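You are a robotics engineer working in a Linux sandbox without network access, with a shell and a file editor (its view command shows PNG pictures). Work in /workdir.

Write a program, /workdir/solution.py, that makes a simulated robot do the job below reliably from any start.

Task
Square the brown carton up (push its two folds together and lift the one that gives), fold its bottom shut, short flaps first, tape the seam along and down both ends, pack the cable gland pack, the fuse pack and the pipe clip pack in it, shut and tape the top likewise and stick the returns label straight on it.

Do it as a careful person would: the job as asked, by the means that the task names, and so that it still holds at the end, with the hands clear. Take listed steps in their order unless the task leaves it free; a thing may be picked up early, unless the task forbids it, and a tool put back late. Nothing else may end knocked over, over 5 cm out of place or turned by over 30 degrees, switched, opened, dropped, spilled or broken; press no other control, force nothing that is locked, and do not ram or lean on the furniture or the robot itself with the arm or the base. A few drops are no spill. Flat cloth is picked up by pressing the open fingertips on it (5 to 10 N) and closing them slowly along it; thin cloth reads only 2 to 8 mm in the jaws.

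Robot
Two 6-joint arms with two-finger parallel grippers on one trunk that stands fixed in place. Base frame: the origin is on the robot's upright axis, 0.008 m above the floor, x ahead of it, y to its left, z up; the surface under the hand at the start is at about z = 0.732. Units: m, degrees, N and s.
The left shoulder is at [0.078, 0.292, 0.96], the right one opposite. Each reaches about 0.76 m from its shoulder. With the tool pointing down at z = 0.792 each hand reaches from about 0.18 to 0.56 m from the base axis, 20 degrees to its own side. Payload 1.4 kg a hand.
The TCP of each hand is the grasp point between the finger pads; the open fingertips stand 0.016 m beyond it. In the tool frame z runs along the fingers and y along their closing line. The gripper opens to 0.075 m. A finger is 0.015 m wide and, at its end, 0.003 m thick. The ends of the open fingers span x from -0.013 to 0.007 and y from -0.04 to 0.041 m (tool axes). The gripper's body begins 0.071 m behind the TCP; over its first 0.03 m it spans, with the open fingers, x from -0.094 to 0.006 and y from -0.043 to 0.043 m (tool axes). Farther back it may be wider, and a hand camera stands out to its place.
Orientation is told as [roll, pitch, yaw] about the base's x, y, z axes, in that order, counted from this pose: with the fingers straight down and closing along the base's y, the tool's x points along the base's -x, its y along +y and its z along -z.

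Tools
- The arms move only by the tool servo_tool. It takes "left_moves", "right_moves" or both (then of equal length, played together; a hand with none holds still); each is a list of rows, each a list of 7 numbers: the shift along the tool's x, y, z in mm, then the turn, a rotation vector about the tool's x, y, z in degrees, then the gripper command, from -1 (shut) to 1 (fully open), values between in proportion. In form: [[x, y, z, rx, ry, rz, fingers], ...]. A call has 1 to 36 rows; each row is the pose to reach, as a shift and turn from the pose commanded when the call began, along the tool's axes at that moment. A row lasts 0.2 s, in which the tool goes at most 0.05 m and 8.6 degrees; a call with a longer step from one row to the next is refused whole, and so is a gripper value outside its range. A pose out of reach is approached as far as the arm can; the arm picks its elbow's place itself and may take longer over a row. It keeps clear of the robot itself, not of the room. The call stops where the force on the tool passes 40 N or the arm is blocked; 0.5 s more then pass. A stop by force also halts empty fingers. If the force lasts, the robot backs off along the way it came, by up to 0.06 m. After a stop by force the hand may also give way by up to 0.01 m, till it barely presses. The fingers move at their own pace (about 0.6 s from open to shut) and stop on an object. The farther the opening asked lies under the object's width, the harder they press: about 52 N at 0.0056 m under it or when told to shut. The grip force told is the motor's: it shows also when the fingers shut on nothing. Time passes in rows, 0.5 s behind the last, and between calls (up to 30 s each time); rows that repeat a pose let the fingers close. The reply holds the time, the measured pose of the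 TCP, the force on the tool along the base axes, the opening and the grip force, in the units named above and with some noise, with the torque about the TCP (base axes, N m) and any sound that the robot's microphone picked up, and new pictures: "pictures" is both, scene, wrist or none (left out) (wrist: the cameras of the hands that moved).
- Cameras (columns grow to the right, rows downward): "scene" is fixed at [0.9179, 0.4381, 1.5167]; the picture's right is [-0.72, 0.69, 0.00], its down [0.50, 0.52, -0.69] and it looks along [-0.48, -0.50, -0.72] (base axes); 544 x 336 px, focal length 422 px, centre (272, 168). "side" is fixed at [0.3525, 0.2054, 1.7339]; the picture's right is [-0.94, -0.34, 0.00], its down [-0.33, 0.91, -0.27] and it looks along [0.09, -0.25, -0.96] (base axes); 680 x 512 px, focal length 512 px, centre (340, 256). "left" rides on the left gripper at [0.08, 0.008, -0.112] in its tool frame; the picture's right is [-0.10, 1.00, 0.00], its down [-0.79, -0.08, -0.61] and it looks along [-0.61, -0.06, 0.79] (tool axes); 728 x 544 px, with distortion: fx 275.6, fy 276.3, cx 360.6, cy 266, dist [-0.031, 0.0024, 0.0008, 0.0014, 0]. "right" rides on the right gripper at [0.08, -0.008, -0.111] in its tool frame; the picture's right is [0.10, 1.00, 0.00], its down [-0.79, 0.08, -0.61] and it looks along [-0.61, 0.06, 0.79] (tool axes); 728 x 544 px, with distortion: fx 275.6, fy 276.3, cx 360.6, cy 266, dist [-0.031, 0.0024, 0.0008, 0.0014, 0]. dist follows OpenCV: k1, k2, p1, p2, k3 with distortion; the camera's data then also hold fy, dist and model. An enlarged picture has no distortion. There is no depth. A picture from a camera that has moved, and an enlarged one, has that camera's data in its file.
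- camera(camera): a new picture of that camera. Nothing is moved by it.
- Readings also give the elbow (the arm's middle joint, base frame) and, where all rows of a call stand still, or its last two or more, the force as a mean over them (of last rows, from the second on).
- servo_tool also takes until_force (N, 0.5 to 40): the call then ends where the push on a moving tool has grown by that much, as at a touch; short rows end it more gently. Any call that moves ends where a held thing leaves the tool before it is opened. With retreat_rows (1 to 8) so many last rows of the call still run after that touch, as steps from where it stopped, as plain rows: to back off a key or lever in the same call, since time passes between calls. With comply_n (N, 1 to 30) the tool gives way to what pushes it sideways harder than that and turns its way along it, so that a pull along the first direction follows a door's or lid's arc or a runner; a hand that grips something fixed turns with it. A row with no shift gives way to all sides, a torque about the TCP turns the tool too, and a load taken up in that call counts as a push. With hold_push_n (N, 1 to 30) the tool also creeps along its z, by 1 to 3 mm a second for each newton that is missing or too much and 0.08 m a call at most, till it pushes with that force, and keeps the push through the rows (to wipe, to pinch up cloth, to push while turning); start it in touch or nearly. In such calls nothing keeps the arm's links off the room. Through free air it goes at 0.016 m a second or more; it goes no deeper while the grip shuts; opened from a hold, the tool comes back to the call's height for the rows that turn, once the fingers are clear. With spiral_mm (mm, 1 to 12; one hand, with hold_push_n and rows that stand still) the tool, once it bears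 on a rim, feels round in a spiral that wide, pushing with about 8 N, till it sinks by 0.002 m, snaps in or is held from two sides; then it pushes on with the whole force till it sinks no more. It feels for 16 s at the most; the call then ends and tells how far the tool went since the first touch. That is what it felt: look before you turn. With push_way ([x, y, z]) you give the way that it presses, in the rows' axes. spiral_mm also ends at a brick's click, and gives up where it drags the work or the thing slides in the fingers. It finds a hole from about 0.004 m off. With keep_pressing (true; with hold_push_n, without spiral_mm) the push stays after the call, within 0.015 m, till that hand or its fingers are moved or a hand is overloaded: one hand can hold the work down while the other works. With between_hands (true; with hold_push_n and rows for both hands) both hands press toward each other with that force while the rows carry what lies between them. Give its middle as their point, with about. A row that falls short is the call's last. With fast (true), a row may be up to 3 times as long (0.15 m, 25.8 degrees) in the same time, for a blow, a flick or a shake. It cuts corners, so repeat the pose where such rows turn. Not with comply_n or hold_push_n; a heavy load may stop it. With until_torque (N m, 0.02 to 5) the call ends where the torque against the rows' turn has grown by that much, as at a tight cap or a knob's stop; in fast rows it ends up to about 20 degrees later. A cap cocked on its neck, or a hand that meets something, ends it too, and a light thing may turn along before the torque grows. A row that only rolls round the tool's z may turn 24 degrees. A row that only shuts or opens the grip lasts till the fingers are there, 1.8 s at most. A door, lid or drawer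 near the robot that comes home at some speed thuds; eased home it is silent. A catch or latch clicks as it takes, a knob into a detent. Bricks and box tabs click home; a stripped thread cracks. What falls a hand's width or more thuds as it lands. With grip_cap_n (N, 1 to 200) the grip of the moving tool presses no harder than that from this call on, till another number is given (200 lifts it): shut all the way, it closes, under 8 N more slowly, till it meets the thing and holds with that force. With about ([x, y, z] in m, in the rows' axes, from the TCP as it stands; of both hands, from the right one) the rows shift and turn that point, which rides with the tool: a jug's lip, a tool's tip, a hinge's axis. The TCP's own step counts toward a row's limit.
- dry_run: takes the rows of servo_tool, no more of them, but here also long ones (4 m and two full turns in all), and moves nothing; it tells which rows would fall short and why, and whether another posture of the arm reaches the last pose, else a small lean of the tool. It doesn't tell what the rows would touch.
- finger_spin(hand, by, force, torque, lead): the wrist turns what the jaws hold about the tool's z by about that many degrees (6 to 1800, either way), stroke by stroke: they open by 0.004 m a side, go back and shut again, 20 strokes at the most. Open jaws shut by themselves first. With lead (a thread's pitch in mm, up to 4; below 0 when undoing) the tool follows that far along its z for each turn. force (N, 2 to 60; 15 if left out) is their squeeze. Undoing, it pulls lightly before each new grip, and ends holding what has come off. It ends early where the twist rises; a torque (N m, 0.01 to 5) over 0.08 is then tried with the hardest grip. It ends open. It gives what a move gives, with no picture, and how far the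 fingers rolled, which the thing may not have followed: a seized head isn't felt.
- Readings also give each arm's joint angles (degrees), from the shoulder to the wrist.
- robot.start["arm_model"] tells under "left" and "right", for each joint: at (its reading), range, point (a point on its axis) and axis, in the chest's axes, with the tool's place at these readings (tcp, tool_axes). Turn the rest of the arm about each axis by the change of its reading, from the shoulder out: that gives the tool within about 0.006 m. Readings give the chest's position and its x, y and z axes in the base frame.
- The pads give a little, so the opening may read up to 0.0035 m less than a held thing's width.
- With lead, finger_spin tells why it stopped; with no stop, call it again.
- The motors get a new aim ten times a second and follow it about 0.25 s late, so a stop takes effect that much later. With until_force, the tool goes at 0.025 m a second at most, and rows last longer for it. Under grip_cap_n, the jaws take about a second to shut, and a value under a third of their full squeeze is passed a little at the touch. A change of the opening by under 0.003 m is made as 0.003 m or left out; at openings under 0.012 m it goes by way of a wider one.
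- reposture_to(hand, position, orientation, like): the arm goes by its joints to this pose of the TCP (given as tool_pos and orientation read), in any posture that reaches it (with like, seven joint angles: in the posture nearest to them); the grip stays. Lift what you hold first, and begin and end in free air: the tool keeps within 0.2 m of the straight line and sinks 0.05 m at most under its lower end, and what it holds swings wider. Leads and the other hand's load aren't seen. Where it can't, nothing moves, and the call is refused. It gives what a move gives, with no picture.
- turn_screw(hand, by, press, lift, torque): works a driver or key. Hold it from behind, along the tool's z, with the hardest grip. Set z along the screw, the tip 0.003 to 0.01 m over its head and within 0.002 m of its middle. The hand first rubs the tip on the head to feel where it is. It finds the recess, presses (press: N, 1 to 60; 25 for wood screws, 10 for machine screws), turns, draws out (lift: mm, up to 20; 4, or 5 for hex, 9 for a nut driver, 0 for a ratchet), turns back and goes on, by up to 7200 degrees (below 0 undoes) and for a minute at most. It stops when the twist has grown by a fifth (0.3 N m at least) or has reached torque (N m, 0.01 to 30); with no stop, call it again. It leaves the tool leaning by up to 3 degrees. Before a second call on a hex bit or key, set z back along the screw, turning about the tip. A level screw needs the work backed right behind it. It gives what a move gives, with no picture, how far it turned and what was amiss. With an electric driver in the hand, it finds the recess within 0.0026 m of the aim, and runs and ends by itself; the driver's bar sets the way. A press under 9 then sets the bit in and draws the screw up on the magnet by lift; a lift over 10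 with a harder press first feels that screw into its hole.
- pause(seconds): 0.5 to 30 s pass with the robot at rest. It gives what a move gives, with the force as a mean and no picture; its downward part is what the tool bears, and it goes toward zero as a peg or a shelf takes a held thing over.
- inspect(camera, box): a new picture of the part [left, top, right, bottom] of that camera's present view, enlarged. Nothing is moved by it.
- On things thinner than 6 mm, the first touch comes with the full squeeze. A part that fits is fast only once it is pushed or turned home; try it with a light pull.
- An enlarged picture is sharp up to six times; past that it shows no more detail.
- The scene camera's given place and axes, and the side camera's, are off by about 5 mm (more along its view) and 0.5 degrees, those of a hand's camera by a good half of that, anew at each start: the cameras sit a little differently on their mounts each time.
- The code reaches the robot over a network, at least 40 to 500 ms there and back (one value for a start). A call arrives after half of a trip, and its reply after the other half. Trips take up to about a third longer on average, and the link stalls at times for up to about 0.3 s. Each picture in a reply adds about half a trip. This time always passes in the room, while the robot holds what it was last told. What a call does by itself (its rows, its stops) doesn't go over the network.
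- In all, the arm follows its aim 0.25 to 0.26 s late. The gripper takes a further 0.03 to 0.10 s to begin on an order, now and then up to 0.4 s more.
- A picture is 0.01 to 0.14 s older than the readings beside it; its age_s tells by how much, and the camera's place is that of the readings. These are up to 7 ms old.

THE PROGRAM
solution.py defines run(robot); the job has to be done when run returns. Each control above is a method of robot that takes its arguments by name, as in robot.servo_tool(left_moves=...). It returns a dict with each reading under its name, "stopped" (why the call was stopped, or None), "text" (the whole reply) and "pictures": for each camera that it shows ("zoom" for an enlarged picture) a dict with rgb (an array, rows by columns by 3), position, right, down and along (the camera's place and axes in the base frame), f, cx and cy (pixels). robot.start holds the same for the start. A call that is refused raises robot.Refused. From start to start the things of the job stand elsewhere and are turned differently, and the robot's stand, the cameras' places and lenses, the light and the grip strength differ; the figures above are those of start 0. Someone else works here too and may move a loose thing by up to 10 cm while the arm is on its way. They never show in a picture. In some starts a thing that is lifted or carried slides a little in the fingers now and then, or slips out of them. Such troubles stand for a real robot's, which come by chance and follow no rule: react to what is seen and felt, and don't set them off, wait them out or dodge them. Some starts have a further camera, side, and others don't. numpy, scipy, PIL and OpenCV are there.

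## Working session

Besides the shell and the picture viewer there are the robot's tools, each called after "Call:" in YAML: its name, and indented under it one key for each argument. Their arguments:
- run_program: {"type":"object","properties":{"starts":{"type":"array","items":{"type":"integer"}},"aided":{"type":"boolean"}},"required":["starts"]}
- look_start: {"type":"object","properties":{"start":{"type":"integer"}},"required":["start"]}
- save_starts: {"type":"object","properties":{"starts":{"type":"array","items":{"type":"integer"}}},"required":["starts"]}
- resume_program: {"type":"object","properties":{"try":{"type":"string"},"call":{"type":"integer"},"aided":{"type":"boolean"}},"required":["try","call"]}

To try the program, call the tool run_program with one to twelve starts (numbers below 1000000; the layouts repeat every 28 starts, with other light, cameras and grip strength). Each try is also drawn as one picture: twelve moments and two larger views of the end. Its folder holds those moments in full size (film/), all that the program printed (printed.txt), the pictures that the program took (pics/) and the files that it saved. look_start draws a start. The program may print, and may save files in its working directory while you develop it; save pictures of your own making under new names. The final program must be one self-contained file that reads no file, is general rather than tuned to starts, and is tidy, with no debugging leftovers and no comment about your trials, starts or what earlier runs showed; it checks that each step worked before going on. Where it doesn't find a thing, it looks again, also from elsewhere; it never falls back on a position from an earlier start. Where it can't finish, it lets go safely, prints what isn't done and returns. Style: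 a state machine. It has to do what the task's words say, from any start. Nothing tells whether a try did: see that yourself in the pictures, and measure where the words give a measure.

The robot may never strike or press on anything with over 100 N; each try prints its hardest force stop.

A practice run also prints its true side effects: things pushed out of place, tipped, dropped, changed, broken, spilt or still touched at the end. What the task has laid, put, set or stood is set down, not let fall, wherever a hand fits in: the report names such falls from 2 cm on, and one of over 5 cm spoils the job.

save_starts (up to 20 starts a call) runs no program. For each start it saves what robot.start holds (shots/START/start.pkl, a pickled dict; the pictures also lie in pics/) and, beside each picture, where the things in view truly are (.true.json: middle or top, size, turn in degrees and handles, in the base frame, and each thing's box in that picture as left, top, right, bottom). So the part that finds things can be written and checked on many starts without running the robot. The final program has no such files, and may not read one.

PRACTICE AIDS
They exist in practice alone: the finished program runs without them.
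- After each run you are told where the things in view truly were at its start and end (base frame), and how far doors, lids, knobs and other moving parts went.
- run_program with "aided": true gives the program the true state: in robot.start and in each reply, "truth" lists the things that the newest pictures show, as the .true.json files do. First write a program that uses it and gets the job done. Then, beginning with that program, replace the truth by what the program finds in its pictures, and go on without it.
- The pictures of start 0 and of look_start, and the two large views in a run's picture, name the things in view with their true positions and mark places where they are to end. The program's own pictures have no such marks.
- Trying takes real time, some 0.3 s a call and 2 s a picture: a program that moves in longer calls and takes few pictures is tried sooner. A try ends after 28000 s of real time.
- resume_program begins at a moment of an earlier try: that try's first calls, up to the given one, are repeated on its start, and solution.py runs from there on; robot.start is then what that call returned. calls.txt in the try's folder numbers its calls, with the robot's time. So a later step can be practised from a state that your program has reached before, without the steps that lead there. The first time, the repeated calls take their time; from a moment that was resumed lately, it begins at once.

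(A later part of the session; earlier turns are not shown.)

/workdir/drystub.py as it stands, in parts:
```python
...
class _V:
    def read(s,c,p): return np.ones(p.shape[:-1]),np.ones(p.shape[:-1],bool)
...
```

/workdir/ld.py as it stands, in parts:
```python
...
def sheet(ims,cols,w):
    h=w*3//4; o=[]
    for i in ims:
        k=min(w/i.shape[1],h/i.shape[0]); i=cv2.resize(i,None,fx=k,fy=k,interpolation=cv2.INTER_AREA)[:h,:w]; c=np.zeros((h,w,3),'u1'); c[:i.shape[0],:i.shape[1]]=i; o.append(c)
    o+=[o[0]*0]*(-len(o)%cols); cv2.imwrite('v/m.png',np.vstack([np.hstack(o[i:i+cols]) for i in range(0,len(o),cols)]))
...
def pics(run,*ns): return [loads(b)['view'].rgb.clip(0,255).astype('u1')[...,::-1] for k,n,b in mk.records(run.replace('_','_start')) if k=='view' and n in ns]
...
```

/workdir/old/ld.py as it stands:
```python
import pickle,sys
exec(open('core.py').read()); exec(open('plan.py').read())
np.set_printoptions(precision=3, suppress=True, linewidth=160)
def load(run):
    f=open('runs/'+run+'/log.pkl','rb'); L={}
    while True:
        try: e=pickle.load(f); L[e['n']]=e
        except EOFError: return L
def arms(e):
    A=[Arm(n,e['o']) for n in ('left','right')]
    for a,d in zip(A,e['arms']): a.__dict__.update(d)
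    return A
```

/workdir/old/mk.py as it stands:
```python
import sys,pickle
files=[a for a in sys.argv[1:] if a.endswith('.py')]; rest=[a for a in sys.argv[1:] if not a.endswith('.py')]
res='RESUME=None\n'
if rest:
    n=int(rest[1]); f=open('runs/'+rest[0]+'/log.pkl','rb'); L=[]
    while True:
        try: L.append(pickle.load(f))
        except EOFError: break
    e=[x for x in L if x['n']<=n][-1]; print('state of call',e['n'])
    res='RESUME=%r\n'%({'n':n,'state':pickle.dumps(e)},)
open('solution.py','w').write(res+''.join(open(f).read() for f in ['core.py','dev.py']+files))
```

```bash
cd /workdir && ls runs/163_start437 runs/163_start437/film; ls runs/163_start437/pics | tail -80 | head -30; cat dev.py; cat q.py
```

```text
runs/163_start437:
calls.txt
film
film.png
log.pkl
log.txt
pics
printed.txt
solution.py

runs/163_start437/film:
00_0s.png
01_19s.png
02_51s.png
03_85s.png
04_134s.png
05_175s.png
06_220s.png
07_273s.png
08_348s.png
09_452s.png
10_556s.png
11_691s.png
445_zoom.json
445_zoom.png
446_zoom.json
446_zoom.png
447_left.json
447_left.png
448_right.json
448_right.png
453_zoom.json
453_zoom.png
454_zoom.json
454_zoom.png
455_left.json
455_left.png
456_right.json
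456_right.png
459_zoom.json
459_zoom.png
460_zoom.json
460_zoom.png
461_left.json
461_left.png
462_right.json
462_right.png
464_zoom.json
464_zoom.png
465_zoom.json
465_zoom.png
466_left.json
466_left.png


# ================================================================ development harness (not part of the final program)
import pickle, io, time, traceback
np.set_printoptions(precision=3, suppress=True, linewidth=160)
_G = globals(); _print = print; _log = _pk = None
def print(*a): _print(*a, file=_log, flush=True)
def fmt(v, k=1): return ','.join(f'{x * k:.0f}' for x in v)
def leeway(sign, T):
    q, slack = ik(sign, T); return np.minimum(np.minimum(q - JOINT_LOW, JOINT_HIGH - q).min(-1), slack * 1000)
class D: n = 0; share = 0; truth = {}; fresh = {}; job = None; o = None; pics = 0; t0 = time.time(); views = []
class Counted:
    def __init__(s, r): s.r = r; s.start = r.start; s.Refused = r.Refused
    def __getattr__(s, name):
        def call(**kw):
            D.n += 1
            o = getattr(s.r, name)(**kw)
            if name in ('camera', 'inspect'): D.fresh = {t['name']: t for t in o.get('truth') or []}; D.truth.update(D.fresh); D.o = o
            return o
        return call
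class Pk(pickle.Pickler):
    def persistent_id(s, o):
        if isinstance(o, Counted): return 'robot'
        if isinstance(o, type) and _G.get(o.__name__) is o: return o.__name__
def dumps(o):
    f = io.BytesIO(); Pk(f).dump(o); return f.getvalue()
def loads(b, robot=None):
    u = pickle.Unpickler(io.BytesIO(b)); u.persistent_load = lambda n: robot if n == 'robot' else _G[n]; return u.load()
def _vget(v):
    d = dict(v.__dict__, colours={}); d['rgb'] = cv2.imencode('.jpg', (v.rgb / v.gains).clip(0, 255).round().astype('u1'), [1, 97, 7, 0x111111])[1]; d['hidden'] = cv2.imencode('.png', v.hidden)[1]; return d
def _vset(v, d):
    v.__dict__.update(d); v.rgb = cv2.imdecode(d['rgb'], 1).astype('f4') * v.gains; v.hidden = cv2.imdecode(d['hidden'], 0)
View.__getstate__, View.__setstate__ = _vget, _vset
def patch(cls):
    def deco(f):
        old = getattr(cls, f.__name__); setattr(cls, f.__name__, lambda s, *a, **k: f(old, s, *a, **k)); return _G.get(f.__name__)
    return deco
def record(kind, **k): pickle.dump((kind, D.n, dumps(dict(k, truth=D.truth, fresh=list(D.fresh)))), _pk); _pk.flush()
def carton_text():
    c = D.fresh.get('brown carton')
    d = {''.join(w[0] for w in n.split()[2:]): t['now'] for n, t in D.fresh.items() if 'now' in t}
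    w = d.get('lw', d.get('rw', 180 - d.get('bw', 999)))
    return 'wall %.0f ' % w + ' '.join(f'{k}={v:.0f}' for k, v in sorted(d.items()) if k[-1] == 'f' and abs(v) > 1.5) + (' @%s y%.0f t%.0f' % (fmt(np.add(c['centre'], D.fresh.get('brown carton back wall', c)['centre']), 500), c['yaw'], c['tilt']) if c else '')
def arm_text(a): return f"{a.name[0]} {fmt(app(a.T, a.contact), 1000)} e {fmt(a.error(), 1000)} F {fmt(a.push())} g {a.gap * 1000:.0f}"
def hooks():
    @patch(Body)
    def take(old, s, o):
        D.fresh = {t['name']: t for t in o.get('truth') or []}; D.truth.update(D.fresh); D.o = o
        if o.get('stopped'): print('!STOP', D.n, o['stopped'][:150])
        for k in o:
            if 'out of reach' in k: print('!SHORT', D.n, k[:5], str(o[k])[-90:])
        h = re.findall('heard: (.*)', o.get('text', ''))
        if h and h != ['rip']: print('!SOUND', D.n, h)
        return old(s, o)
    @patch(Body)
    def play(old, s, rows, options):
        for arm in rows[0]:
            T = np.array([r[arm][0] for r in rows]); T = T[leeway(arm.sign, T).argmin()]
            if leeway(arm.sign, T) < 0.01: print('!reach', D.n + 1, arm.name, ik(arm.sign, T)[0].round(0))
        r = old(s, rows, options)
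        who = [f for f in traceback.extract_stack() if f.name not in ('play', '<lambda>', 'move', 'go')][-1]
        print(' ', D.n, who.name, ' | '.join(arm_text(a) for a in rows[0]), '#', carton_text(), 'rip' * ('rip' in s.heard))
        record('move', arms=s.arms); return r
    @patch(Eyes)
    def view(old, s, camera, box=None):
        v = old(s, camera, box); v.n = D.n; record('view', view=v, camera=camera, arms=s.body.arms); return v
    @patch(Carton)
    def find(old, s, views, loose):
        r = old(s, views, loose); print('~', D.n, 'carton', r, len(views), 'tape %.2f' % s.agreement(views), fmt(s.B[:3, 3], 1000), 'y%.1f c%.0f' % (heading(s.B[:, 0]), s.corner), fmt(s.upper), '#', carton_text()); record('fit', views=[v.n for v in views], pieces=carton_pieces(s.B, s.upper, s.lower, s.corner)); return r
    @patch(Thing)
    def find(old, s, views, *a):
        r = old(s, views, *a)
        if s.T is not None: record('fit', views=[v.n for v in views], pieces=[app(s.T, p) for p in s.pieces])
        if len(views) < 9: t = D.truth.get(s.name.replace('tape', 'blue tape').replace('carton', 'brown carton')); print('~', D.n, s.name, r, len(views), 'share %.2f' % D.share, r and (fmt(s.T[:2, 3], 1000), round(heading(s.T[:, 0]))), t and (fmt(t['centre'], 1000), t['yaw']), *([fmt(s.T[2, :3], 100), t and t['tilt']] if s.fallen else []))
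        return r
    @patch(Thing)
    def find_hold(old, s, view, tool, held):
        r = old(s, view, tool, held); views = [view]; t = D.fresh.get(s.name.replace('tape', 'blue tape'))
        if r is not None: record('fit', views=[v.n for v in views], pieces=[app(tool @ inv(r), p) for p in s.pieces]); d = inv(held) @ r
        print('~', D.n, 'hold', r is not None and (fmt(d[:3, 3], 1000), fmt(rotvec(d[:3, :3])), fmt(app(tool @ inv(r), s.middle), 1000)), t and (fmt(t['centre'], 1000), t['tilt'])); return r
    def fit2(*a, fit=fit):
        r = fit(*a); D.share = r[1]; return r
    _G['fit'] = fit2
    @patch(Job)
    def enter(old, s, state):
        record('state', job=s, state=state.__name__); print('=', D.n, state.__name__, '%.0fs' % (time.time() - D.t0), carton_text())
        if state.__name__ in UNTIL and D.n > (RESUME or {'n': 0})['n']:
            UNTIL.remove(state.__name__)
            if state.__name__ not in UNTIL: return None
        try: return old(s, state)
        except Exception as e:
            print('!SETBACK' if isinstance(e, Setback) else '!CRASH', D.n, e if isinstance(e, Setback) else repr(e), [f.name + ':%d' % f.lineno for f in traceback.extract_tb(e.__traceback__) if f.name not in ('enter', '<lambda>')]); raise
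    @patch(Job)
    def come_away(old, s):
        try: return old(s)
        except Exception as e:
            print('!RECOVER' if isinstance(e, Setback) else '!CRASH', D.n, repr(e), [f.name + ':%d' % f.lineno for f in traceback.extract_tb(e.__traceback__) if f.name != '<lambda>']); raise
def upgrade(room):
    room.packs.sort(key=lambda p: -p.size[2])
    things = lambda r: [r.flat, r.gun, r.label, r.leaflet] + r.packs
    for old, new in zip(things(room), things(Room())): old.__dict__ = {**new.__dict__, **{k: v for k, v in old.__dict__.items() if k in ('T', 'held', 'holder', 'fallen', 'corner')}}; old.__class__ = new.__class__
    return room
def run(robot):
    global _log, _pk
    _log, _pk = open('log.txt', 'w'), open('log.pkl', 'wb'); hooks(); robot = Counted(robot)
    if RESUME:
        e = loads(RESUME['state'], robot); job, state, D.n, D.truth = e['job'], RESUME.get('as') or e['state'], RESUME['n'], e['truth']; upgrade(job.room); job.carton and job.carton.__dict__.setdefault('sprung', False); [a.__dict__.setdefault('adrift', False) for a in job.body.arms]
    else: job, state = Job(robot), 'survey'
    if RESUME and 'arms' in RESUME:
        for a, b in zip(job.body.arms, loads(RESUME['arms'], robot)['arms']): a.__dict__.update(b.__dict__)
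    job.__dict__.setdefault('torn', False); job.setbacks = Counter(); job.__dict__.setdefault('done', {'pack the ' + p.name for p in job.__dict__.get('packed', [])}); job.body.__dict__.setdefault('trail', [dict.fromkeys(job.body.arms)]); D.job = job; job.body.take(robot.start)
    try: job.run(getattr(job, state))
    except Setback: pass
    except Exception: print('!CRASH', traceback.format_exc())
    print('= end', D.n, '%.0fs' % (time.time() - D.t0), carton_text())
import sys
exec(open('ld.py').read())
from mk import records
run,a,b=sys.argv[1].replace('_','_start'),int(sys.argv[2]),int(sys.argv[3]); k=int(sys.argv[4]) if len(sys.argv)>4 else 0
for kind,n,blob in records(run):
    if kind=='move' and a<=n<=b:
        arm=loads(blob)['arms'][k]
        print(n,'q',fmt(ik(arm.sign,arm.told)[0]),'cmd',fmt(ik(arm.sign,arm.command)[0]),'goal',fmt(ik(arm.sign,arm.as_told(arm.goal))[0]),'joints',fmt(arm.joints),'trim',fmt(arm.trim,10))
```

```bash
cd /workdir && cat job0.py job9.py
```

```text
# ---------------------------------------------------------------- the job

LENS, AXIS, GAZE = np.array([0.08, 0, -0.112]), unit([-0.61, 0, 0.79]), unit([-0.36, 0, 0.93])
REST = np.array([0, -8, 98, 76, 90, 0.0])


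class Looking:
    """Finding things, and the first two states of the job."""

    def __init__(self, robot):
        self.body = Body(robot)
        self.left, self.right = self.body.arms
        self.eyes = Eyes(self.body)
        self.room, self.done, self.setbacks, self.torn = Room(), set(), Counter(), False
        self.carton = self.work = self.home = self.park = None

    def lookouts(self, arm, point, distances, obstacles, steep=0.55, most=400):
        """Poses from which an arm's camera looks down at a point."""
        R = ATTITUDES[(ATTITUDES @ GAZE)[:, 2] < -steep]
        poses = np.concatenate([at(point, R, LENS + d * GAZE) for d in distances])
        poses = poses[ik(arm.sign, poses[:, 0])[0][:, 1] > -20]
        far = np.abs(ik(arm.sign, poses[:, 0])[0] - arm.q).mean(1)
        other = self.body.other(arm)
        return Options(arm, poses, [obstacles + [Balls(other.balls(other.q))]], arm.gap, far / most * 10, most, touch=False)

    def rest(self, arm, obstacles, swing=0):
        self.body.travel(arm, fk(arm.sign, REST + [swing, 0, 0, 0, 0, 0])[0], obstacles, 0)

    def withdraw(self, arm):
        """An arm stops pressing, draws back and goes to rest."""
        self.body.go(arm, [arm.goal, way_out(arm)], speed=0.06)
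        self.rest(arm, self.obstacles())

    def survey(self):
        """Finds the flat carton and the leaflet roughly."""
        room, eyes = self.room, self.eyes
        air = [Block(pose((0.5, 0, room.z)), (2, 3, 0.24))]
        for swing in (10, -25):
            for arm in self.body.arms[::-1]:
                self.rest(arm, air, swing)
            views = {camera: eyes.view(camera) for camera in eyes.tones}
            for view in views.values():
                view.balance()
            found = [thing.candidates(list(views.values()), room.z, thing.region) for thing in (room.flat, room.leaflet)]
            if all(some and some[0][0] > 0.2 for some in found):
                room.flat.T, room.leaflet.T = (place(some[0][1], room.z) for some in found)
                eyes.tones = {camera: view.balance(app(room.flat.T, cuboid((0.3, 0.18, 0)))) for camera, view in views.items()}
                return self.measure
        raise Setback('the carton is not to be seen')

    def measure(self):
        """Calibrates arms and cameras on the flat carton and finds everything else in the same pictures."""
        room, body, eyes = self.room, self.body, self.eyes
        middle = room.flat.T[:3, 3]
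        air = [Block(pose((0.5, 0, room.z)), (2, 3, 0.19)),
               Block(room.leaflet.T @ SLANT, (0.48, 0.14, 0.36), (0, 0.04, 0.17))]
        shots = [Shot(camera, pose(), eyes.view(camera)) for camera in eyes.fixed]
        for arm in body.arms:
            options = self.lookouts(arm, middle, (0.28, 0.34, 0.41), air, most=4000)
            poses = options.poses[options.cost < options.cost.min() + 0.9, 0]
            q, chosen = ik(arm.sign, poses)[0], [0]
            while len(chosen) < 9:
                chosen.append(cdist(q / q.std(0), q[chosen] / q.std(0)).min(1).argmax())
            while chosen:
                with suppress(Setback):
                    body.travel(arm, poses[chosen.pop(np.abs(q[chosen] - arm.q).max(1).argmin())], air, 0)
                    shots.append(Shot(arm.name, arm.told, eyes.view(arm.name)))
            for swing in (15, -20):
                self.rest(arm, air, swing)
                shots.append(Shot(arm.name, arm.told, eyes.view(arm.name)))
        errors, mounts, x = calibrate(shots, room.flat.pieces, [*middle[:2], heading(room.flat.T[:, 0]), room.z])
        for arm in body.arms:
            arm.calibrate(*errors[arm.name])
        eyes.mounts = mounts
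        views, room.z = [shot.view for shot in shots], x[3]

        def slots(T):
            points = np.array([[(x, y, 0.012) for x in np.linspace(-0.039, -0.031, 9)] for y in (-0.11, -0.08, 0.08, 0.11)])
            readings = [view.read('light', app(T, points)) for view in views]
            return np.mean(np.concatenate([np.ptp(light, axis=1)[seen.all(1)] for light, seen in readings]))

        room.flat.T = max((place(x + [0, 0, turn, 0], room.z) for turn in (0, 180)), key=slots)
        room.find_edge(views)
        room.leaflet.find(views, room.z, 0.2)
        for thing in [room.gun, room.label] + room.packs:
            if not thing.find(views, room.z, 0.4):
                self.seek(thing, air)
        return self.arrange

    def seek(self, thing, obstacles):
        """Looks from ever new places: where a thing was last, then all over its part of the table."""
        arm, views = self.right if thing is self.room.gun else self.left, []
        points = [] if thing.T is None else [app(thing.T, thing.middle)] * 2
        points += [app(self.room.edge, (x, arm.sign * y, 0)) for x, y in ((0.22, 0.35), (0.15, 0.4), (0.35, 0.3), (0.25, 0.55), (0.2, 0.1))]
        for point in points:
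            with suppress(Setback):
                options = self.lookouts(arm, point, (0.3, 0.38, 0.47), obstacles, 0.7)
                lenses = options.poses[:, 0, :3] @ [*LENS, 1]
                known = sum(3 * np.exp(-np.linalg.norm(lenses - view.T[:3, 3], axis=1) / 0.1) for view in views)
                self.body.travel(arm, options.poses[(options.cost + known).argmin(), 0], obstacles, 0)
                views += self.unscreened([self.eyes.view(arm.name)], point)
                if thing.find(views if thing.fallen else views[-3:], self.room.z):
                    return
        raise Setback('the %s is not to be seen' % thing.name)

    def glances(self, point, radius):
        """Views of a place from the fixed cameras and from the hands that face it and press on nothing."""
        views = self.eyes.close_ups(point, radius)
        for arm in self.body.arms:
            if unit(point - app(arm.T, LENS)) @ arm.T[:3, :3] @ AXIS > cos(55) and not arm.force.any():
                views.append(self.eyes.view(arm.name))
        return views

    def unscreened(self, views, point):
        """Hides the carton in those views in which it stands before a point."""
        for view in views:
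            if self.carton and apart(view.T, self.carton.B)[0] < apart(view.T, pose(point))[0]:
                view.hidden |= view.mask(self.carton.pieces())
        return views

    def sight(self, thing):
        """Looks where a thing is now. Returns whether it is where it was before."""
        was, middle = thing.T, app(thing.T, thing.middle)
        if not thing.find(self.unscreened(self.glances(middle, 0.13 + thing.size.max() / 2), middle), self.room.z):
            self.seek(thing, self.obstacles())
        distance, angle = apart(was, thing.T)
        return distance < 0.015 and angle < 10

    def aim_at(self, arm, thing):
        """Where a thing is for the hand that is about to take it, which its own camera tells best. None if it has been moved."""
        if thing.fallen:
            return thing.T
        share, T = thing.refine([self.eyes.view(arm.name)], thing.T[2, 3], spot_of(thing.T), 0.01)
        if share > 0.65 and np.less(apart(T, thing.T), [0.018, 10]).all():
            return T
        return thing.T if self.sight(thing) else None

    def obstacles(self, *without):
        return self.room.around(*without) + (self.carton.blocks() if self.carton else [self.room.flat.block()])

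    def glimpse(self, loose=()):
        """Looks at the carton from where the cameras are. Returns whether it was made out."""
        views, best = self.glances(self.carton.B[:3, 3], 0.27), 0
        for carton in [self.carton] + [self.carton.at(B) for B in self.carton.others]:
            share = carton.find(views, loose)
            score = share and share + carton.agreement(views)
            if score > best + 0.04:
                best, self.carton = score, carton
        if best:
            self.carton.others, self.carton.sprung = [], False
        return best > 0

    def locate(self, loose=()):
        """Finds where the opened carton is, how square, and how its loose flaps stand."""
        for arm in [None] + [arm for arm in self.body.arms if not arm.force.any() and not arm.weight]:
            if arm:
                self.look_at(arm, self.carton.B[:3, 3], (0.3, 0.36, 0.43))
            if self.glimpse(loose):
                return self.carton.B
        raise Setback('the carton is not as it should be')

    def fetch(self, arm, thing, planner):
        """Lifts a thing as the planner says, and returns where that has it go. If it slides in the fingers it is taken anew,
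        and once also if it cannot be seen there."""
        body, load, unseen = self.body, thing.load, 0
        for _ in range(7):
            taken, held, spot = planner()
            body.travel(arm, backed(thing.T @ taken), self.obstacles(), load.gap)
            seen = self.aim_at(arm, thing)
            if seen is None:
                continue
            T = seen @ taken
            body.travel(arm, backed(T, 0.05), self.obstacles(), load.gap)
            body.settle(arm)
            body.go(arm, T, speed=0.06)
            if np.linalg.norm(arm.error()) < 0.012:
                if not self.ease(arm):
                    body.settle(arm, tries=1)
                if abs(body.grip(arm, 0, load.force) - load.width) < 0.005 + 0.006 * thing.fallen:
                    thing.held = held
                    body.go(thing.burden(arm, held), shifted(T, 0.018 * Z), speed=0.08)
                    slid = self.feel(arm, thing)
                    unseen += slid is None
                    if unseen > 1 if slid is None else slid < load.slack:
                        return spot
                    if thing.held is not None:
                        body.go(arm, shifted(arm.goal, (thing.T - arm.T @ inv(thing.held))[2, 3] * Z), speed=0.05)
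            self.release(arm, thing)
            self.sight(thing)
        raise Setback('the %s cannot be taken' % thing.name)

    def put(self, arm, thing, spot):
        """Carries what an arm holds to a spot, sets it down and lets go of it."""
        body = self.body
        body.travel(arm, shifted(spot @ thing.held, 0.025 * Z), self.obstacles())
        self.check_hold(arm, thing)
        body.go(arm, shifted(spot @ thing.held, 0.012 * Z), speed=0.1)
        body.settle(arm)
        body.go(arm, shifted(spot @ thing.held, -0.001 * Z), speed=0.04)
        self.release(arm, thing)
        thing.T = spot
        self.sight(thing)

    def bring(self, ways):
        """Takes the arms to their waypoints through free air, the left one first."""
        obstacles = self.obstacles()
        if self.left in ways and self.left.clearance(ik(1, ways[self.left].T)[0], [Balls(self.right.balls(self.right.q))]) < 0.05:
            self.rest(self.right, obstacles, 10)
        for arm, way in ways.items():
            self.body.travel(arm, way.T, obstacles, way.gap)

    def slide(self, arms, thing, path, points, around, force=6):
        """Fingertips press on top of a thing, at points of it, and lead it along a path, if it is still where that begins."""
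        body = self.body
        plans = dict(zip(arms, plan_slide(arms, path, points, around)))
        above = {arm: Way(shifted(plan.poses[0], 0.03 * Z), gap=0) for arm, plan in plans.items()}
        self.bring(above)
        if self.aim_at(arms[0], thing) is None:
            return
        self.bring(above)
        body.move(**{arm.name: [plan.poses[0], Way(plan.poses[0], -force * Z)] for arm, plan in plans.items()}, speed=0.05)
        body.move(**{arm.name: [Way(T, force * (0.75 * unit(T[:3, 3] - S[:3, 3]) - Z)) for S, T in zip(plan.poses, plan.poses[1:])]
                     for arm, plan in plans.items()}, speed=0.06)
        ends = {arm.name: shifted(arm.goal, arm.error()) for arm in arms}
        body.move(**{name: [Way(T, -4 * Z), T, shifted(T, 0.04 * Z)] for name, T in ends.items()}, speed=0.1)
        thing.T = path[-1]

    def draw(self, arms, thing, points, force):
        path, arm = plan_draw(arms, self.room, thing, points, self.obstacles(thing))
        self.slide([arm], thing, path, [points], self.obstacles(thing), force)
        self.rest(arm, self.obstacles())

    def put_aside(self, pack, claimed):
        """Moves a pack to within easy reach of the left hand and off the claimed points. One that lies too far for
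        that hand is first handed over by the right one, or drawn nearer."""
        left, right = self.body.arms

        def plan(arm, claim=()):
            return plan_aside(arm, left, self.room, pack, self.work, list(claim), self.obstacles(pack))

        def can_carry(arm):
            with suppress(Setback):
                return in_reach(arm, pack, pack_holds(pack), self.obstacles(pack)) and plan(arm)

        for _ in range(4):
            if can_carry(left):
                break
            self.rest(left, self.obstacles())
            if can_carry(right):
                self.put(right, pack, self.fetch(right, pack, lambda: plan(right)))
                self.rest(right, self.obstacles())
            else:
                self.draw([left, right], pack, pack.size * [(0, 0, 1), (0.3, 0, 1), (-0.3, 0, 1)], 6)
                self.look_at(left, pack.T[:3, 3], (0.25, 0.33))
                self.sight(pack)
        self.put(left, pack, self.fetch(left, pack, lambda: plan(left, [Balls(np.insert(claimed, 3, 0.01, 1))])))

    def feel(self, arm, thing):
        """Looks how a thing lies in the hand, if it is still there. Returns how far it has slid, or None if that does not show."""
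        was, thing.held = thing.held, None
        arm.carry()
        if not arm.gap > 0.01 > arm.order:
            if app(arm.T, TIP)[2] > self.room.z + 0.05:
                thing.T, thing.fallen = place(spot_of(arm.T @ inv(was)), self.room.z), True
            return np.inf
        seen = thing.find_hold(self.eyes.view(arm.name), arm.T, was)
        thing.held = was if seen is None else seen
        thing.burden(arm, thing.held)
        return None if seen is None else apart(was, seen)[0]

    def prod(self, arm, plan, moved=bool):
        """A fingertip makes one stroke, unless its aim is found to have moved on the way there."""
        self.rest(self.body.other(arm), self.obstacles(), -20)
        self.body.travel(arm, plan.poses[0], self.obstacles(), 0)
        if not moved():
            self.body.settle(arm)
            self.body.go(arm, [*plan.poses[1:], plan.poses[0]], speed=0.04)
            self.rest(arm, self.obstacles())

    def ease(self, arm):
        """An arm that has come down on something sooner than expected stops leaning on it. Returns whether it had."""
        leans = arm.push()[2] < -7 and arm.error()[2] > 0.0015
        if leans:
            self.body.go(arm, shifted(arm.goal, arm.error()[2] * Z), speed=0.06)
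        return leans

    def release(self, arm, thing):
        arm.carry()
        thing.held = None
        self.body.go(arm, shifted(arm.goal, max(0, arm.error()[2] - 0.001) * Z))
        self.body.grip(arm, thing.load.gap)
        self.body.clear(arm)
        back = backed(arm.goal)
        self.body.go(arm, [back, shifted(back, max(0, self.room.z + thing.size[2] + 0.02 - app(back, TIP)[2]) * Z)], speed=0.1)
        self.body.clear(arm)

    def moved(self):
        """Whether the carton is seen to have been moved since the last look."""
        was = self.carton.B
        return self.glimpse() and apart(was, self.carton.B)[0] > 0.007

    def look_at(self, arm, point, distances, steep=0.55):
        obstacles = self.obstacles()
        self.body.travel(arm, self.lookouts(arm, point, distances, obstacles, steep).best().poses[0], obstacles)

    def stand_by(self, arm, blocks):
        """An arm goes to rest as near to the work as it can without being in the way of these blocks."""
        swing = next((swing for swing in (10, 0, -10, -20, -30) if arm.clearance(REST + [swing, 0, 0, 0, 0, 0], blocks, 0) > 0.06), -40)
        self.rest(arm, self.obstacles(), swing)

    def check_hold(self, arm, thing):
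        self.feel(arm, thing)
        if thing.held is None:
            raise Setback('the %s has slipped from the hand' % thing.name)


# The states in their order. A setback sends the job back to the first one of its line.
STAGES = [('survey', 'measure'), ('arrange', 'square'), ('stand',), ('turn_gun',), ('fold_short_flaps',), ('fold_long_flaps',),
          ('take_gun', 'cover', 'start_tape', 'finish_tape'), ('park_gun',), ('turn_over',), ('turn',), ('take_pack', 'stow_pack'),
          ('return_gun',), ('take_label', 'lay_label', 'press_label', 'check_label')]
TASKS = ['square the carton', 'fold the bottom', 'tape the bottom', 'pack the cable gland pack', 'pack the fuse pack',
         'pack the pipe clip pack', 'fold the top', 'tape the top', 'put the tape gun back', 'stick the label on straight']
MOST_ENTRIES, MOST_SETBACKS = 20, 6


class Job(Labelling):
    """The state machine. Each state is a method that returns the next one."""

    def run(self, state):
        entries, setbacks = Counter(), self.setbacks
        while state:
            name = state.__name__
            entries[name] += 1
            first = next(stage[0] for stage in STAGES if name in stage)
            if name == first:
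                self.body.clear(*self.body.arms)
            try:
                if entries[name] > MOST_ENTRIES:
                    raise Setback('this step is not getting anywhere')
                state = self.enter(state)
            except Exception as setback:
                print('%s: %s' % (name, setback))
                setbacks[name] += 1
                go_on = self.recover() and setbacks[name] < MOST_SETBACKS
                state = go_on and getattr(self, first)
        left = [task for task in TASKS if task not in self.done]
        print('Not done: %s.' % ', '.join(left) if left else 'The job is done.')

    def enter(self, state):
        return state()

    def recover(self):
        """Returns whether the hands could be brought clear."""
        for _ in range(3):
            try:
                self.come_away()
                return True
            except Exception as setback:
                print('recover: %s' % setback)
        return False

    def come_away(self):
        """Both hands stop pressing, put back what they hold and go to rest. What they have lost is looked for."""
        body, room = self.body, self.room
        if self.work is None:
            return
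        if self.carton:
            self.carton.sprung = True
        body.move(*(arm.goal for arm in body.arms))
        held = {getattr(self, thing.holder): thing for thing in [room.gun] + room.packs if thing.held is not None}
        for arm in [arm for arm in held if arm.gap < 0.01]:
            self.feel(arm, held.pop(arm))
        self.retrace()
        for arm, thing in held.items():
            self.put(arm, thing, thing.T)
        for thing in [room.gun] + room.packs:
            if thing.fallen and not (thing in room.packs and self.carton and self.inside(thing)):
                self.set_right(thing)
            thing.fallen = False

    def set_right(self, thing):
        """Finds a thing that has fallen and brings it to lie as it did. The gun may also have rolled out of reach."""
        for _ in range(9):
            self.seek(thing, self.obstacles())
            up = thing.T[2, 2].round()
            if not up:
                self.lay_flat(thing)
            elif thing is self.room.gun and not in_reach(self.right, thing, moving_holds(up), self.room.around(thing), 4 + up):
                self.draw([self.right], thing, [HUB.mean(0) * [1, 1, up > 0]], 10)
            elif up < 0:
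                self.put(self.right, thing, self.fetch(self.right, thing, lambda: plan_roll(self.right, self.room, self.work)))
            else:
                return
        raise Setback('the %s cannot be set right' % thing.name)

    def lay_flat(self, thing):
        """Pushes over a thing that stands on edge. A gun that has no room to fall is taken as it stands, if the hand gets at it."""
        around, way = self.obstacles(thing), None
        if thing is self.room.gun and spacing(thing.T, ROLL - 0.09 * Z, around[1:]) < 0:
            with suppress(Setback):
                way = plan_park(self.right, self.room, self.work)
        if way:
            self.turn_gun()
        else:
            plan, arm = plan_topple(self.body.arms, self.room, thing, around)
            self.prod(arm, plan)

    def retrace(self):
        """The hands go back the way they came since they were last in free air, and grasp nothing. From there the empty ones go to rest."""
        body, busy = self.body, list(self.body.arms)
        trail, body.trail = body.trail, []
        try:
            while busy and trail:
                for arm in [arm for arm in busy if trail[-1].get(arm, 0) is None or arm.clearance(arm.q, self.obstacles()) > 0.015]:
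                    if arm.order:
                        arm.carry()
                    if not arm.weight:
                        self.rest(arm, self.obstacles())
                    busy.remove(arm)
                ways = {arm.name: Way(way.T, gap=max(way.gap, arm.order)) for arm, way in trail.pop().items() if arm in busy}
                if ways:
                    body.move(**ways, speed=0.08)
        finally:
            body.trail = trail
            body.clear(*(arm for arm in body.arms if arm not in busy))


def run(robot):
    job = Job(robot)
    job.run(job.survey)
```

```bash
cd /workdir && grep -n -E "^ *(~|=)? *(35[2-9]|36[0-9]|37[0-4]) " runs/163_start437/log.txt | sed 's/bbf.*rbf=90//' | cut -c1-200; python3 q.py 163_437 358 368 0;  python3 q.py 163_437 358 368 1; cat > t.py <<'E'
exec(open('ld.py').read())
sheet(pics('163_437',354,355,356,357,376,377,378,379),4,400)
E
python3 t.py
```

```text
291:  352 travel l 308,-22,863 e -2,1,-2 F 1,-1,-0 g 0 # wall 87  @437,-80,872 y-39 t90 
292:  353 travel r 532,-201,872 e 0,-1,2 F -0,1,-1 g 0 # wall 87  @437,-80,872 y-39 t90 
293:~ 357 carton 0.8173913043478261 4 tape 0.42 445,-84,872 y-39.8 c92 0,0,0,0 # wall 87  @437,-80,872 y-39 t90
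294:  358 settle l 312,-23,864 e 1,0,-1 F 2,-2,-1 g 0 # wall 87  @437,-80,872 y-39 t90 
295:  359 lead l 330,-41,866 e 0,-2,1 F 4,-4,-3 g 0 | r 513,-186,867 e 0,-2,-4 F 0,1,-0 g 0 # wall 87  @437,-80,872 y-39 t90 
296:  360 lead l 332,-42,868 e 2,-3,3 F 5,-5,-2 g 0 | r 509,-184,867 e -3,1,-4 F -2,2,-0 g 0 # wall 87  @435,-82,872 y-38 t90 
297:  361 lead l 332,-43,869 e 2,-4,4 F 7,-7,-2 g 0 | r 508,-183,867 e -5,2,-4 F -5,5,-0 g 0 # wall 87  @431,-84,872 y-36 t90 
298:  362 lead l 334,-44,879 e 3,-5,11 F 7,-6,-1 g 0 | r 510,-183,875 e -3,2,1 F -5,4,0 g 0 # wall 87  @433,-84,878 y-36 t94 
299:  363 lead l 384,-1,873 e -1,-7,5 F 2,-3,2 g 0 | r 513,-184,877 e 0,3,3 F -4,5,1 g 0 # wall 87  @466,-70,878 y-52 t95 
300:  364 lead l 394,-6,964 e 9,-13,31 F 2,-3,-0 g 0 | r 495,-165,942 e -18,22,3 F -0,-0,2 g 0 # wall 87  @400,-96,839 y-55 t145 
301:  365 lead l 385,5,970 e -1,-1,1 F -1,2,1 g 0 | r 510,-184,950 e -3,2,3 F 0,-1,0 g 0 # wall 88  @336,-133,826 y-57 t168 
303:  366 lead l 366,35,975 e -1,-2,1 F -3,4,2 g 0 | r 538,-216,950 e 7,0,-2 F -1,-1,0 g 0 # wall 88  @336,-133,826 y-57 t168 
305:  367 lead l 366,36,1024 e -1,-1,-0 F -3,3,2 g 0 | r 553,-219,989 e 21,-3,-13 F -2,-1,1 g 0 # wall 88  @318,-131,901 y-57 t168 
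309:  368 come_away l 366,36,1024 e -1,-1,-0 F -3,3,2 g 0 | r 553,-219,989 e 21,-3,-13 F -2,-1,1 g 0 # wall 88  @318,-131,901 y-57 t168 
310:  369 travel l 307,299,1021 e -0,-1,-1 F -0,0,1 g 0 # wall 88  @336,-133,826 y-57 t168 
315:  372 come_away l 307,299,1021 e -0,-1,-1 F -0,0,1 g 0 | r 465,-236,1022 e 0,-0,-1 F -0,0,-0 g 0 # wall 88  @336,-133,826 y-57 t168 
316:  373 travel l 307,299,1021 e -0,-1,-1 F -0,0,1 g 0 # wall 88  @336,-133,826 y-57 t168 
317:  374 travel r 307,-301,1021 e -0,-1,-0 F 0,0,0 g 0 # wall 88  @336,-133,826 y-57 t168 
318:= 374 turn 630s wall 88  @336,-133,826 y-57 t168
358 q 50,12,154,-49,85,-12 cmd 50,12,153,-50,85,-12 goal 50,12,154,-49,85,-12 joints 50,12,0,154,-49,85,-12 trim 0,1,-3,-2,3,-1
359 q 49,16,148,-47,84,-12 cmd 49,16,147,-46,84,-13 goal 49,16,148,-47,84,-12 joints 49,16,0,148,-47,84,-12 trim 0,1,-2,-2,2,-1
360 q 49,16,147,-47,84,-12 cmd 49,16,146,-49,84,-13 goal 49,16,148,-47,84,-12 joints 49,16,0,147,-47,84,-12 trim 0,1,-2,-2,2,-1
361 q 49,16,147,-47,84,-12 cmd 48,16,145,-52,85,-13 goal 49,16,148,-47,84,-12 joints 49,16,0,147,-47,84,-12 trim 0,1,-2,-2,2,-1
362 q 49,14,147,-47,84,-12 cmd 48,14,145,-51,85,-13 goal 49,15,148,-46,84,-12 joints 49,14,0,147,-47,84,-12 trim 0,1,-2,-2,2,-1
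363 q 35,16,145,-45,70,-17 cmd 35,16,143,-49,69,-17 goal 35,16,145,-44,70,-17 joints 35,16,0,145,-45,70,-17 trim 0,0,-1,-1,1,-1
364 q 35,2,138,-29,69,-17 cmd 35,2,138,-30,69,-17 goal 35,3,140,-25,70,-17 joints 35,2,0,138,-29,69,-17 trim 0,0,-1,-0,1,-0
365 q 35,-3,135,-15,70,-18 cmd 35,-3,135,-15,70,-18 goal 35,-3,135,-15,70,-17 joints 35,-3,0,135,-15,70,-18 trim 0,0,-0,-0,0,-0
366 q 32,-11,141,-12,68,-18 cmd 32,-12,142,-12,67,-19 goal 32,-11,141,-12,68,-18 joints 32,-11,0,141,-12,68,-18 trim 0,0,-0,-0,0,-0
367 q 32,-16,132,1,68,-18 cmd 32,-16,132,1,67,-19 goal 32,-15,132,1,68,-18 joints 32,-16,0,132,1,68,-18 trim 0,0,-0,-0,0,-0
368 q 32,-16,132,1,68,-18 cmd 32,-16,132,1,67,-19 goal 32,-15,132,1,68,-18 joints 32,-16,0,132,1,68,-18 trim 0,0,-0,-0,0,-0
358 q -7,59,58,70,20,-57 cmd -7,59,59,69,20,-57 goal -7,58,59,69,20,-56 joints -7,58,0,59,70,20,-57 trim -0,0,-0,0,0,0
359 q -6,52,72,58,20,-52 cmd -5,51,73,57,20,-51 goal -5,51,72,58,20,-52 joints -6,52,0,72,58,20,-52 trim -0,0,-0,0,0,0
360 q -5,52,73,58,20,-51 cmd -4,51,73,60,19,-51 goal -5,51,72,58,20,-52 joints -5,52,0,73,58,20,-51 trim -0,0,-0,0,0,0
361 q -5,52,73,58,20,-51 cmd -3,51,74,63,18,-50 goal -5,51,72,58,20,-52 joints -5,52,0,73,58,20,-51 trim -0,0,-0,0,0,0
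362 q -5,51,72,60,20,-52 cmd -3,51,73,64,18,-50 goal -5,51,72,58,20,-52 joints -5,51,0,72,60,20,-52 trim -0,0,-0,0,0,0
363 q -5,51,71,60,20,-53 cmd -3,52,71,64,17,-51 goal -6,51,71,60,20,-52 joints -5,51,0,71,60,20,-53 trim -0,0,-0,0,0,0
364 q -3,48,63,76,18,-53 cmd -3,47,64,76,17,-51 goal -6,47,64,71,20,-52 joints -3,48,0,63,76,18,-53 trim -0,0,-0,0,0,0
365 q -5,47,62,74,20,-53 cmd -6,46,62,74,20,-53 goal -6,47,62,73,20,-52 joints -5,47,0,62,74,20,-53 trim -0,0,-0,0,0,0
366 q -9,57,42,88,20,-61 cmd -9,59,40,90,21,-62 goal -9,59,40,92,20,-62 joints -9,57,0,42,88,20,-61 trim -0,0,-0,0,0,0
367 q -9,54,38,87,20,-61 cmd -9,56,34,90,21,-62 goal -9,66,15,111,20,-62 joints -9,54,0,38,86,20,-61 trim -0,0,-0,0,0,0
368 q -9,55,38,87,20,-61 cmd -9,56,34,90,21,-62 goal -9,66,15,111,20,-62 joints -9,54,0,38,86,20,-61 trim -0,0,-0,0,0,0
```

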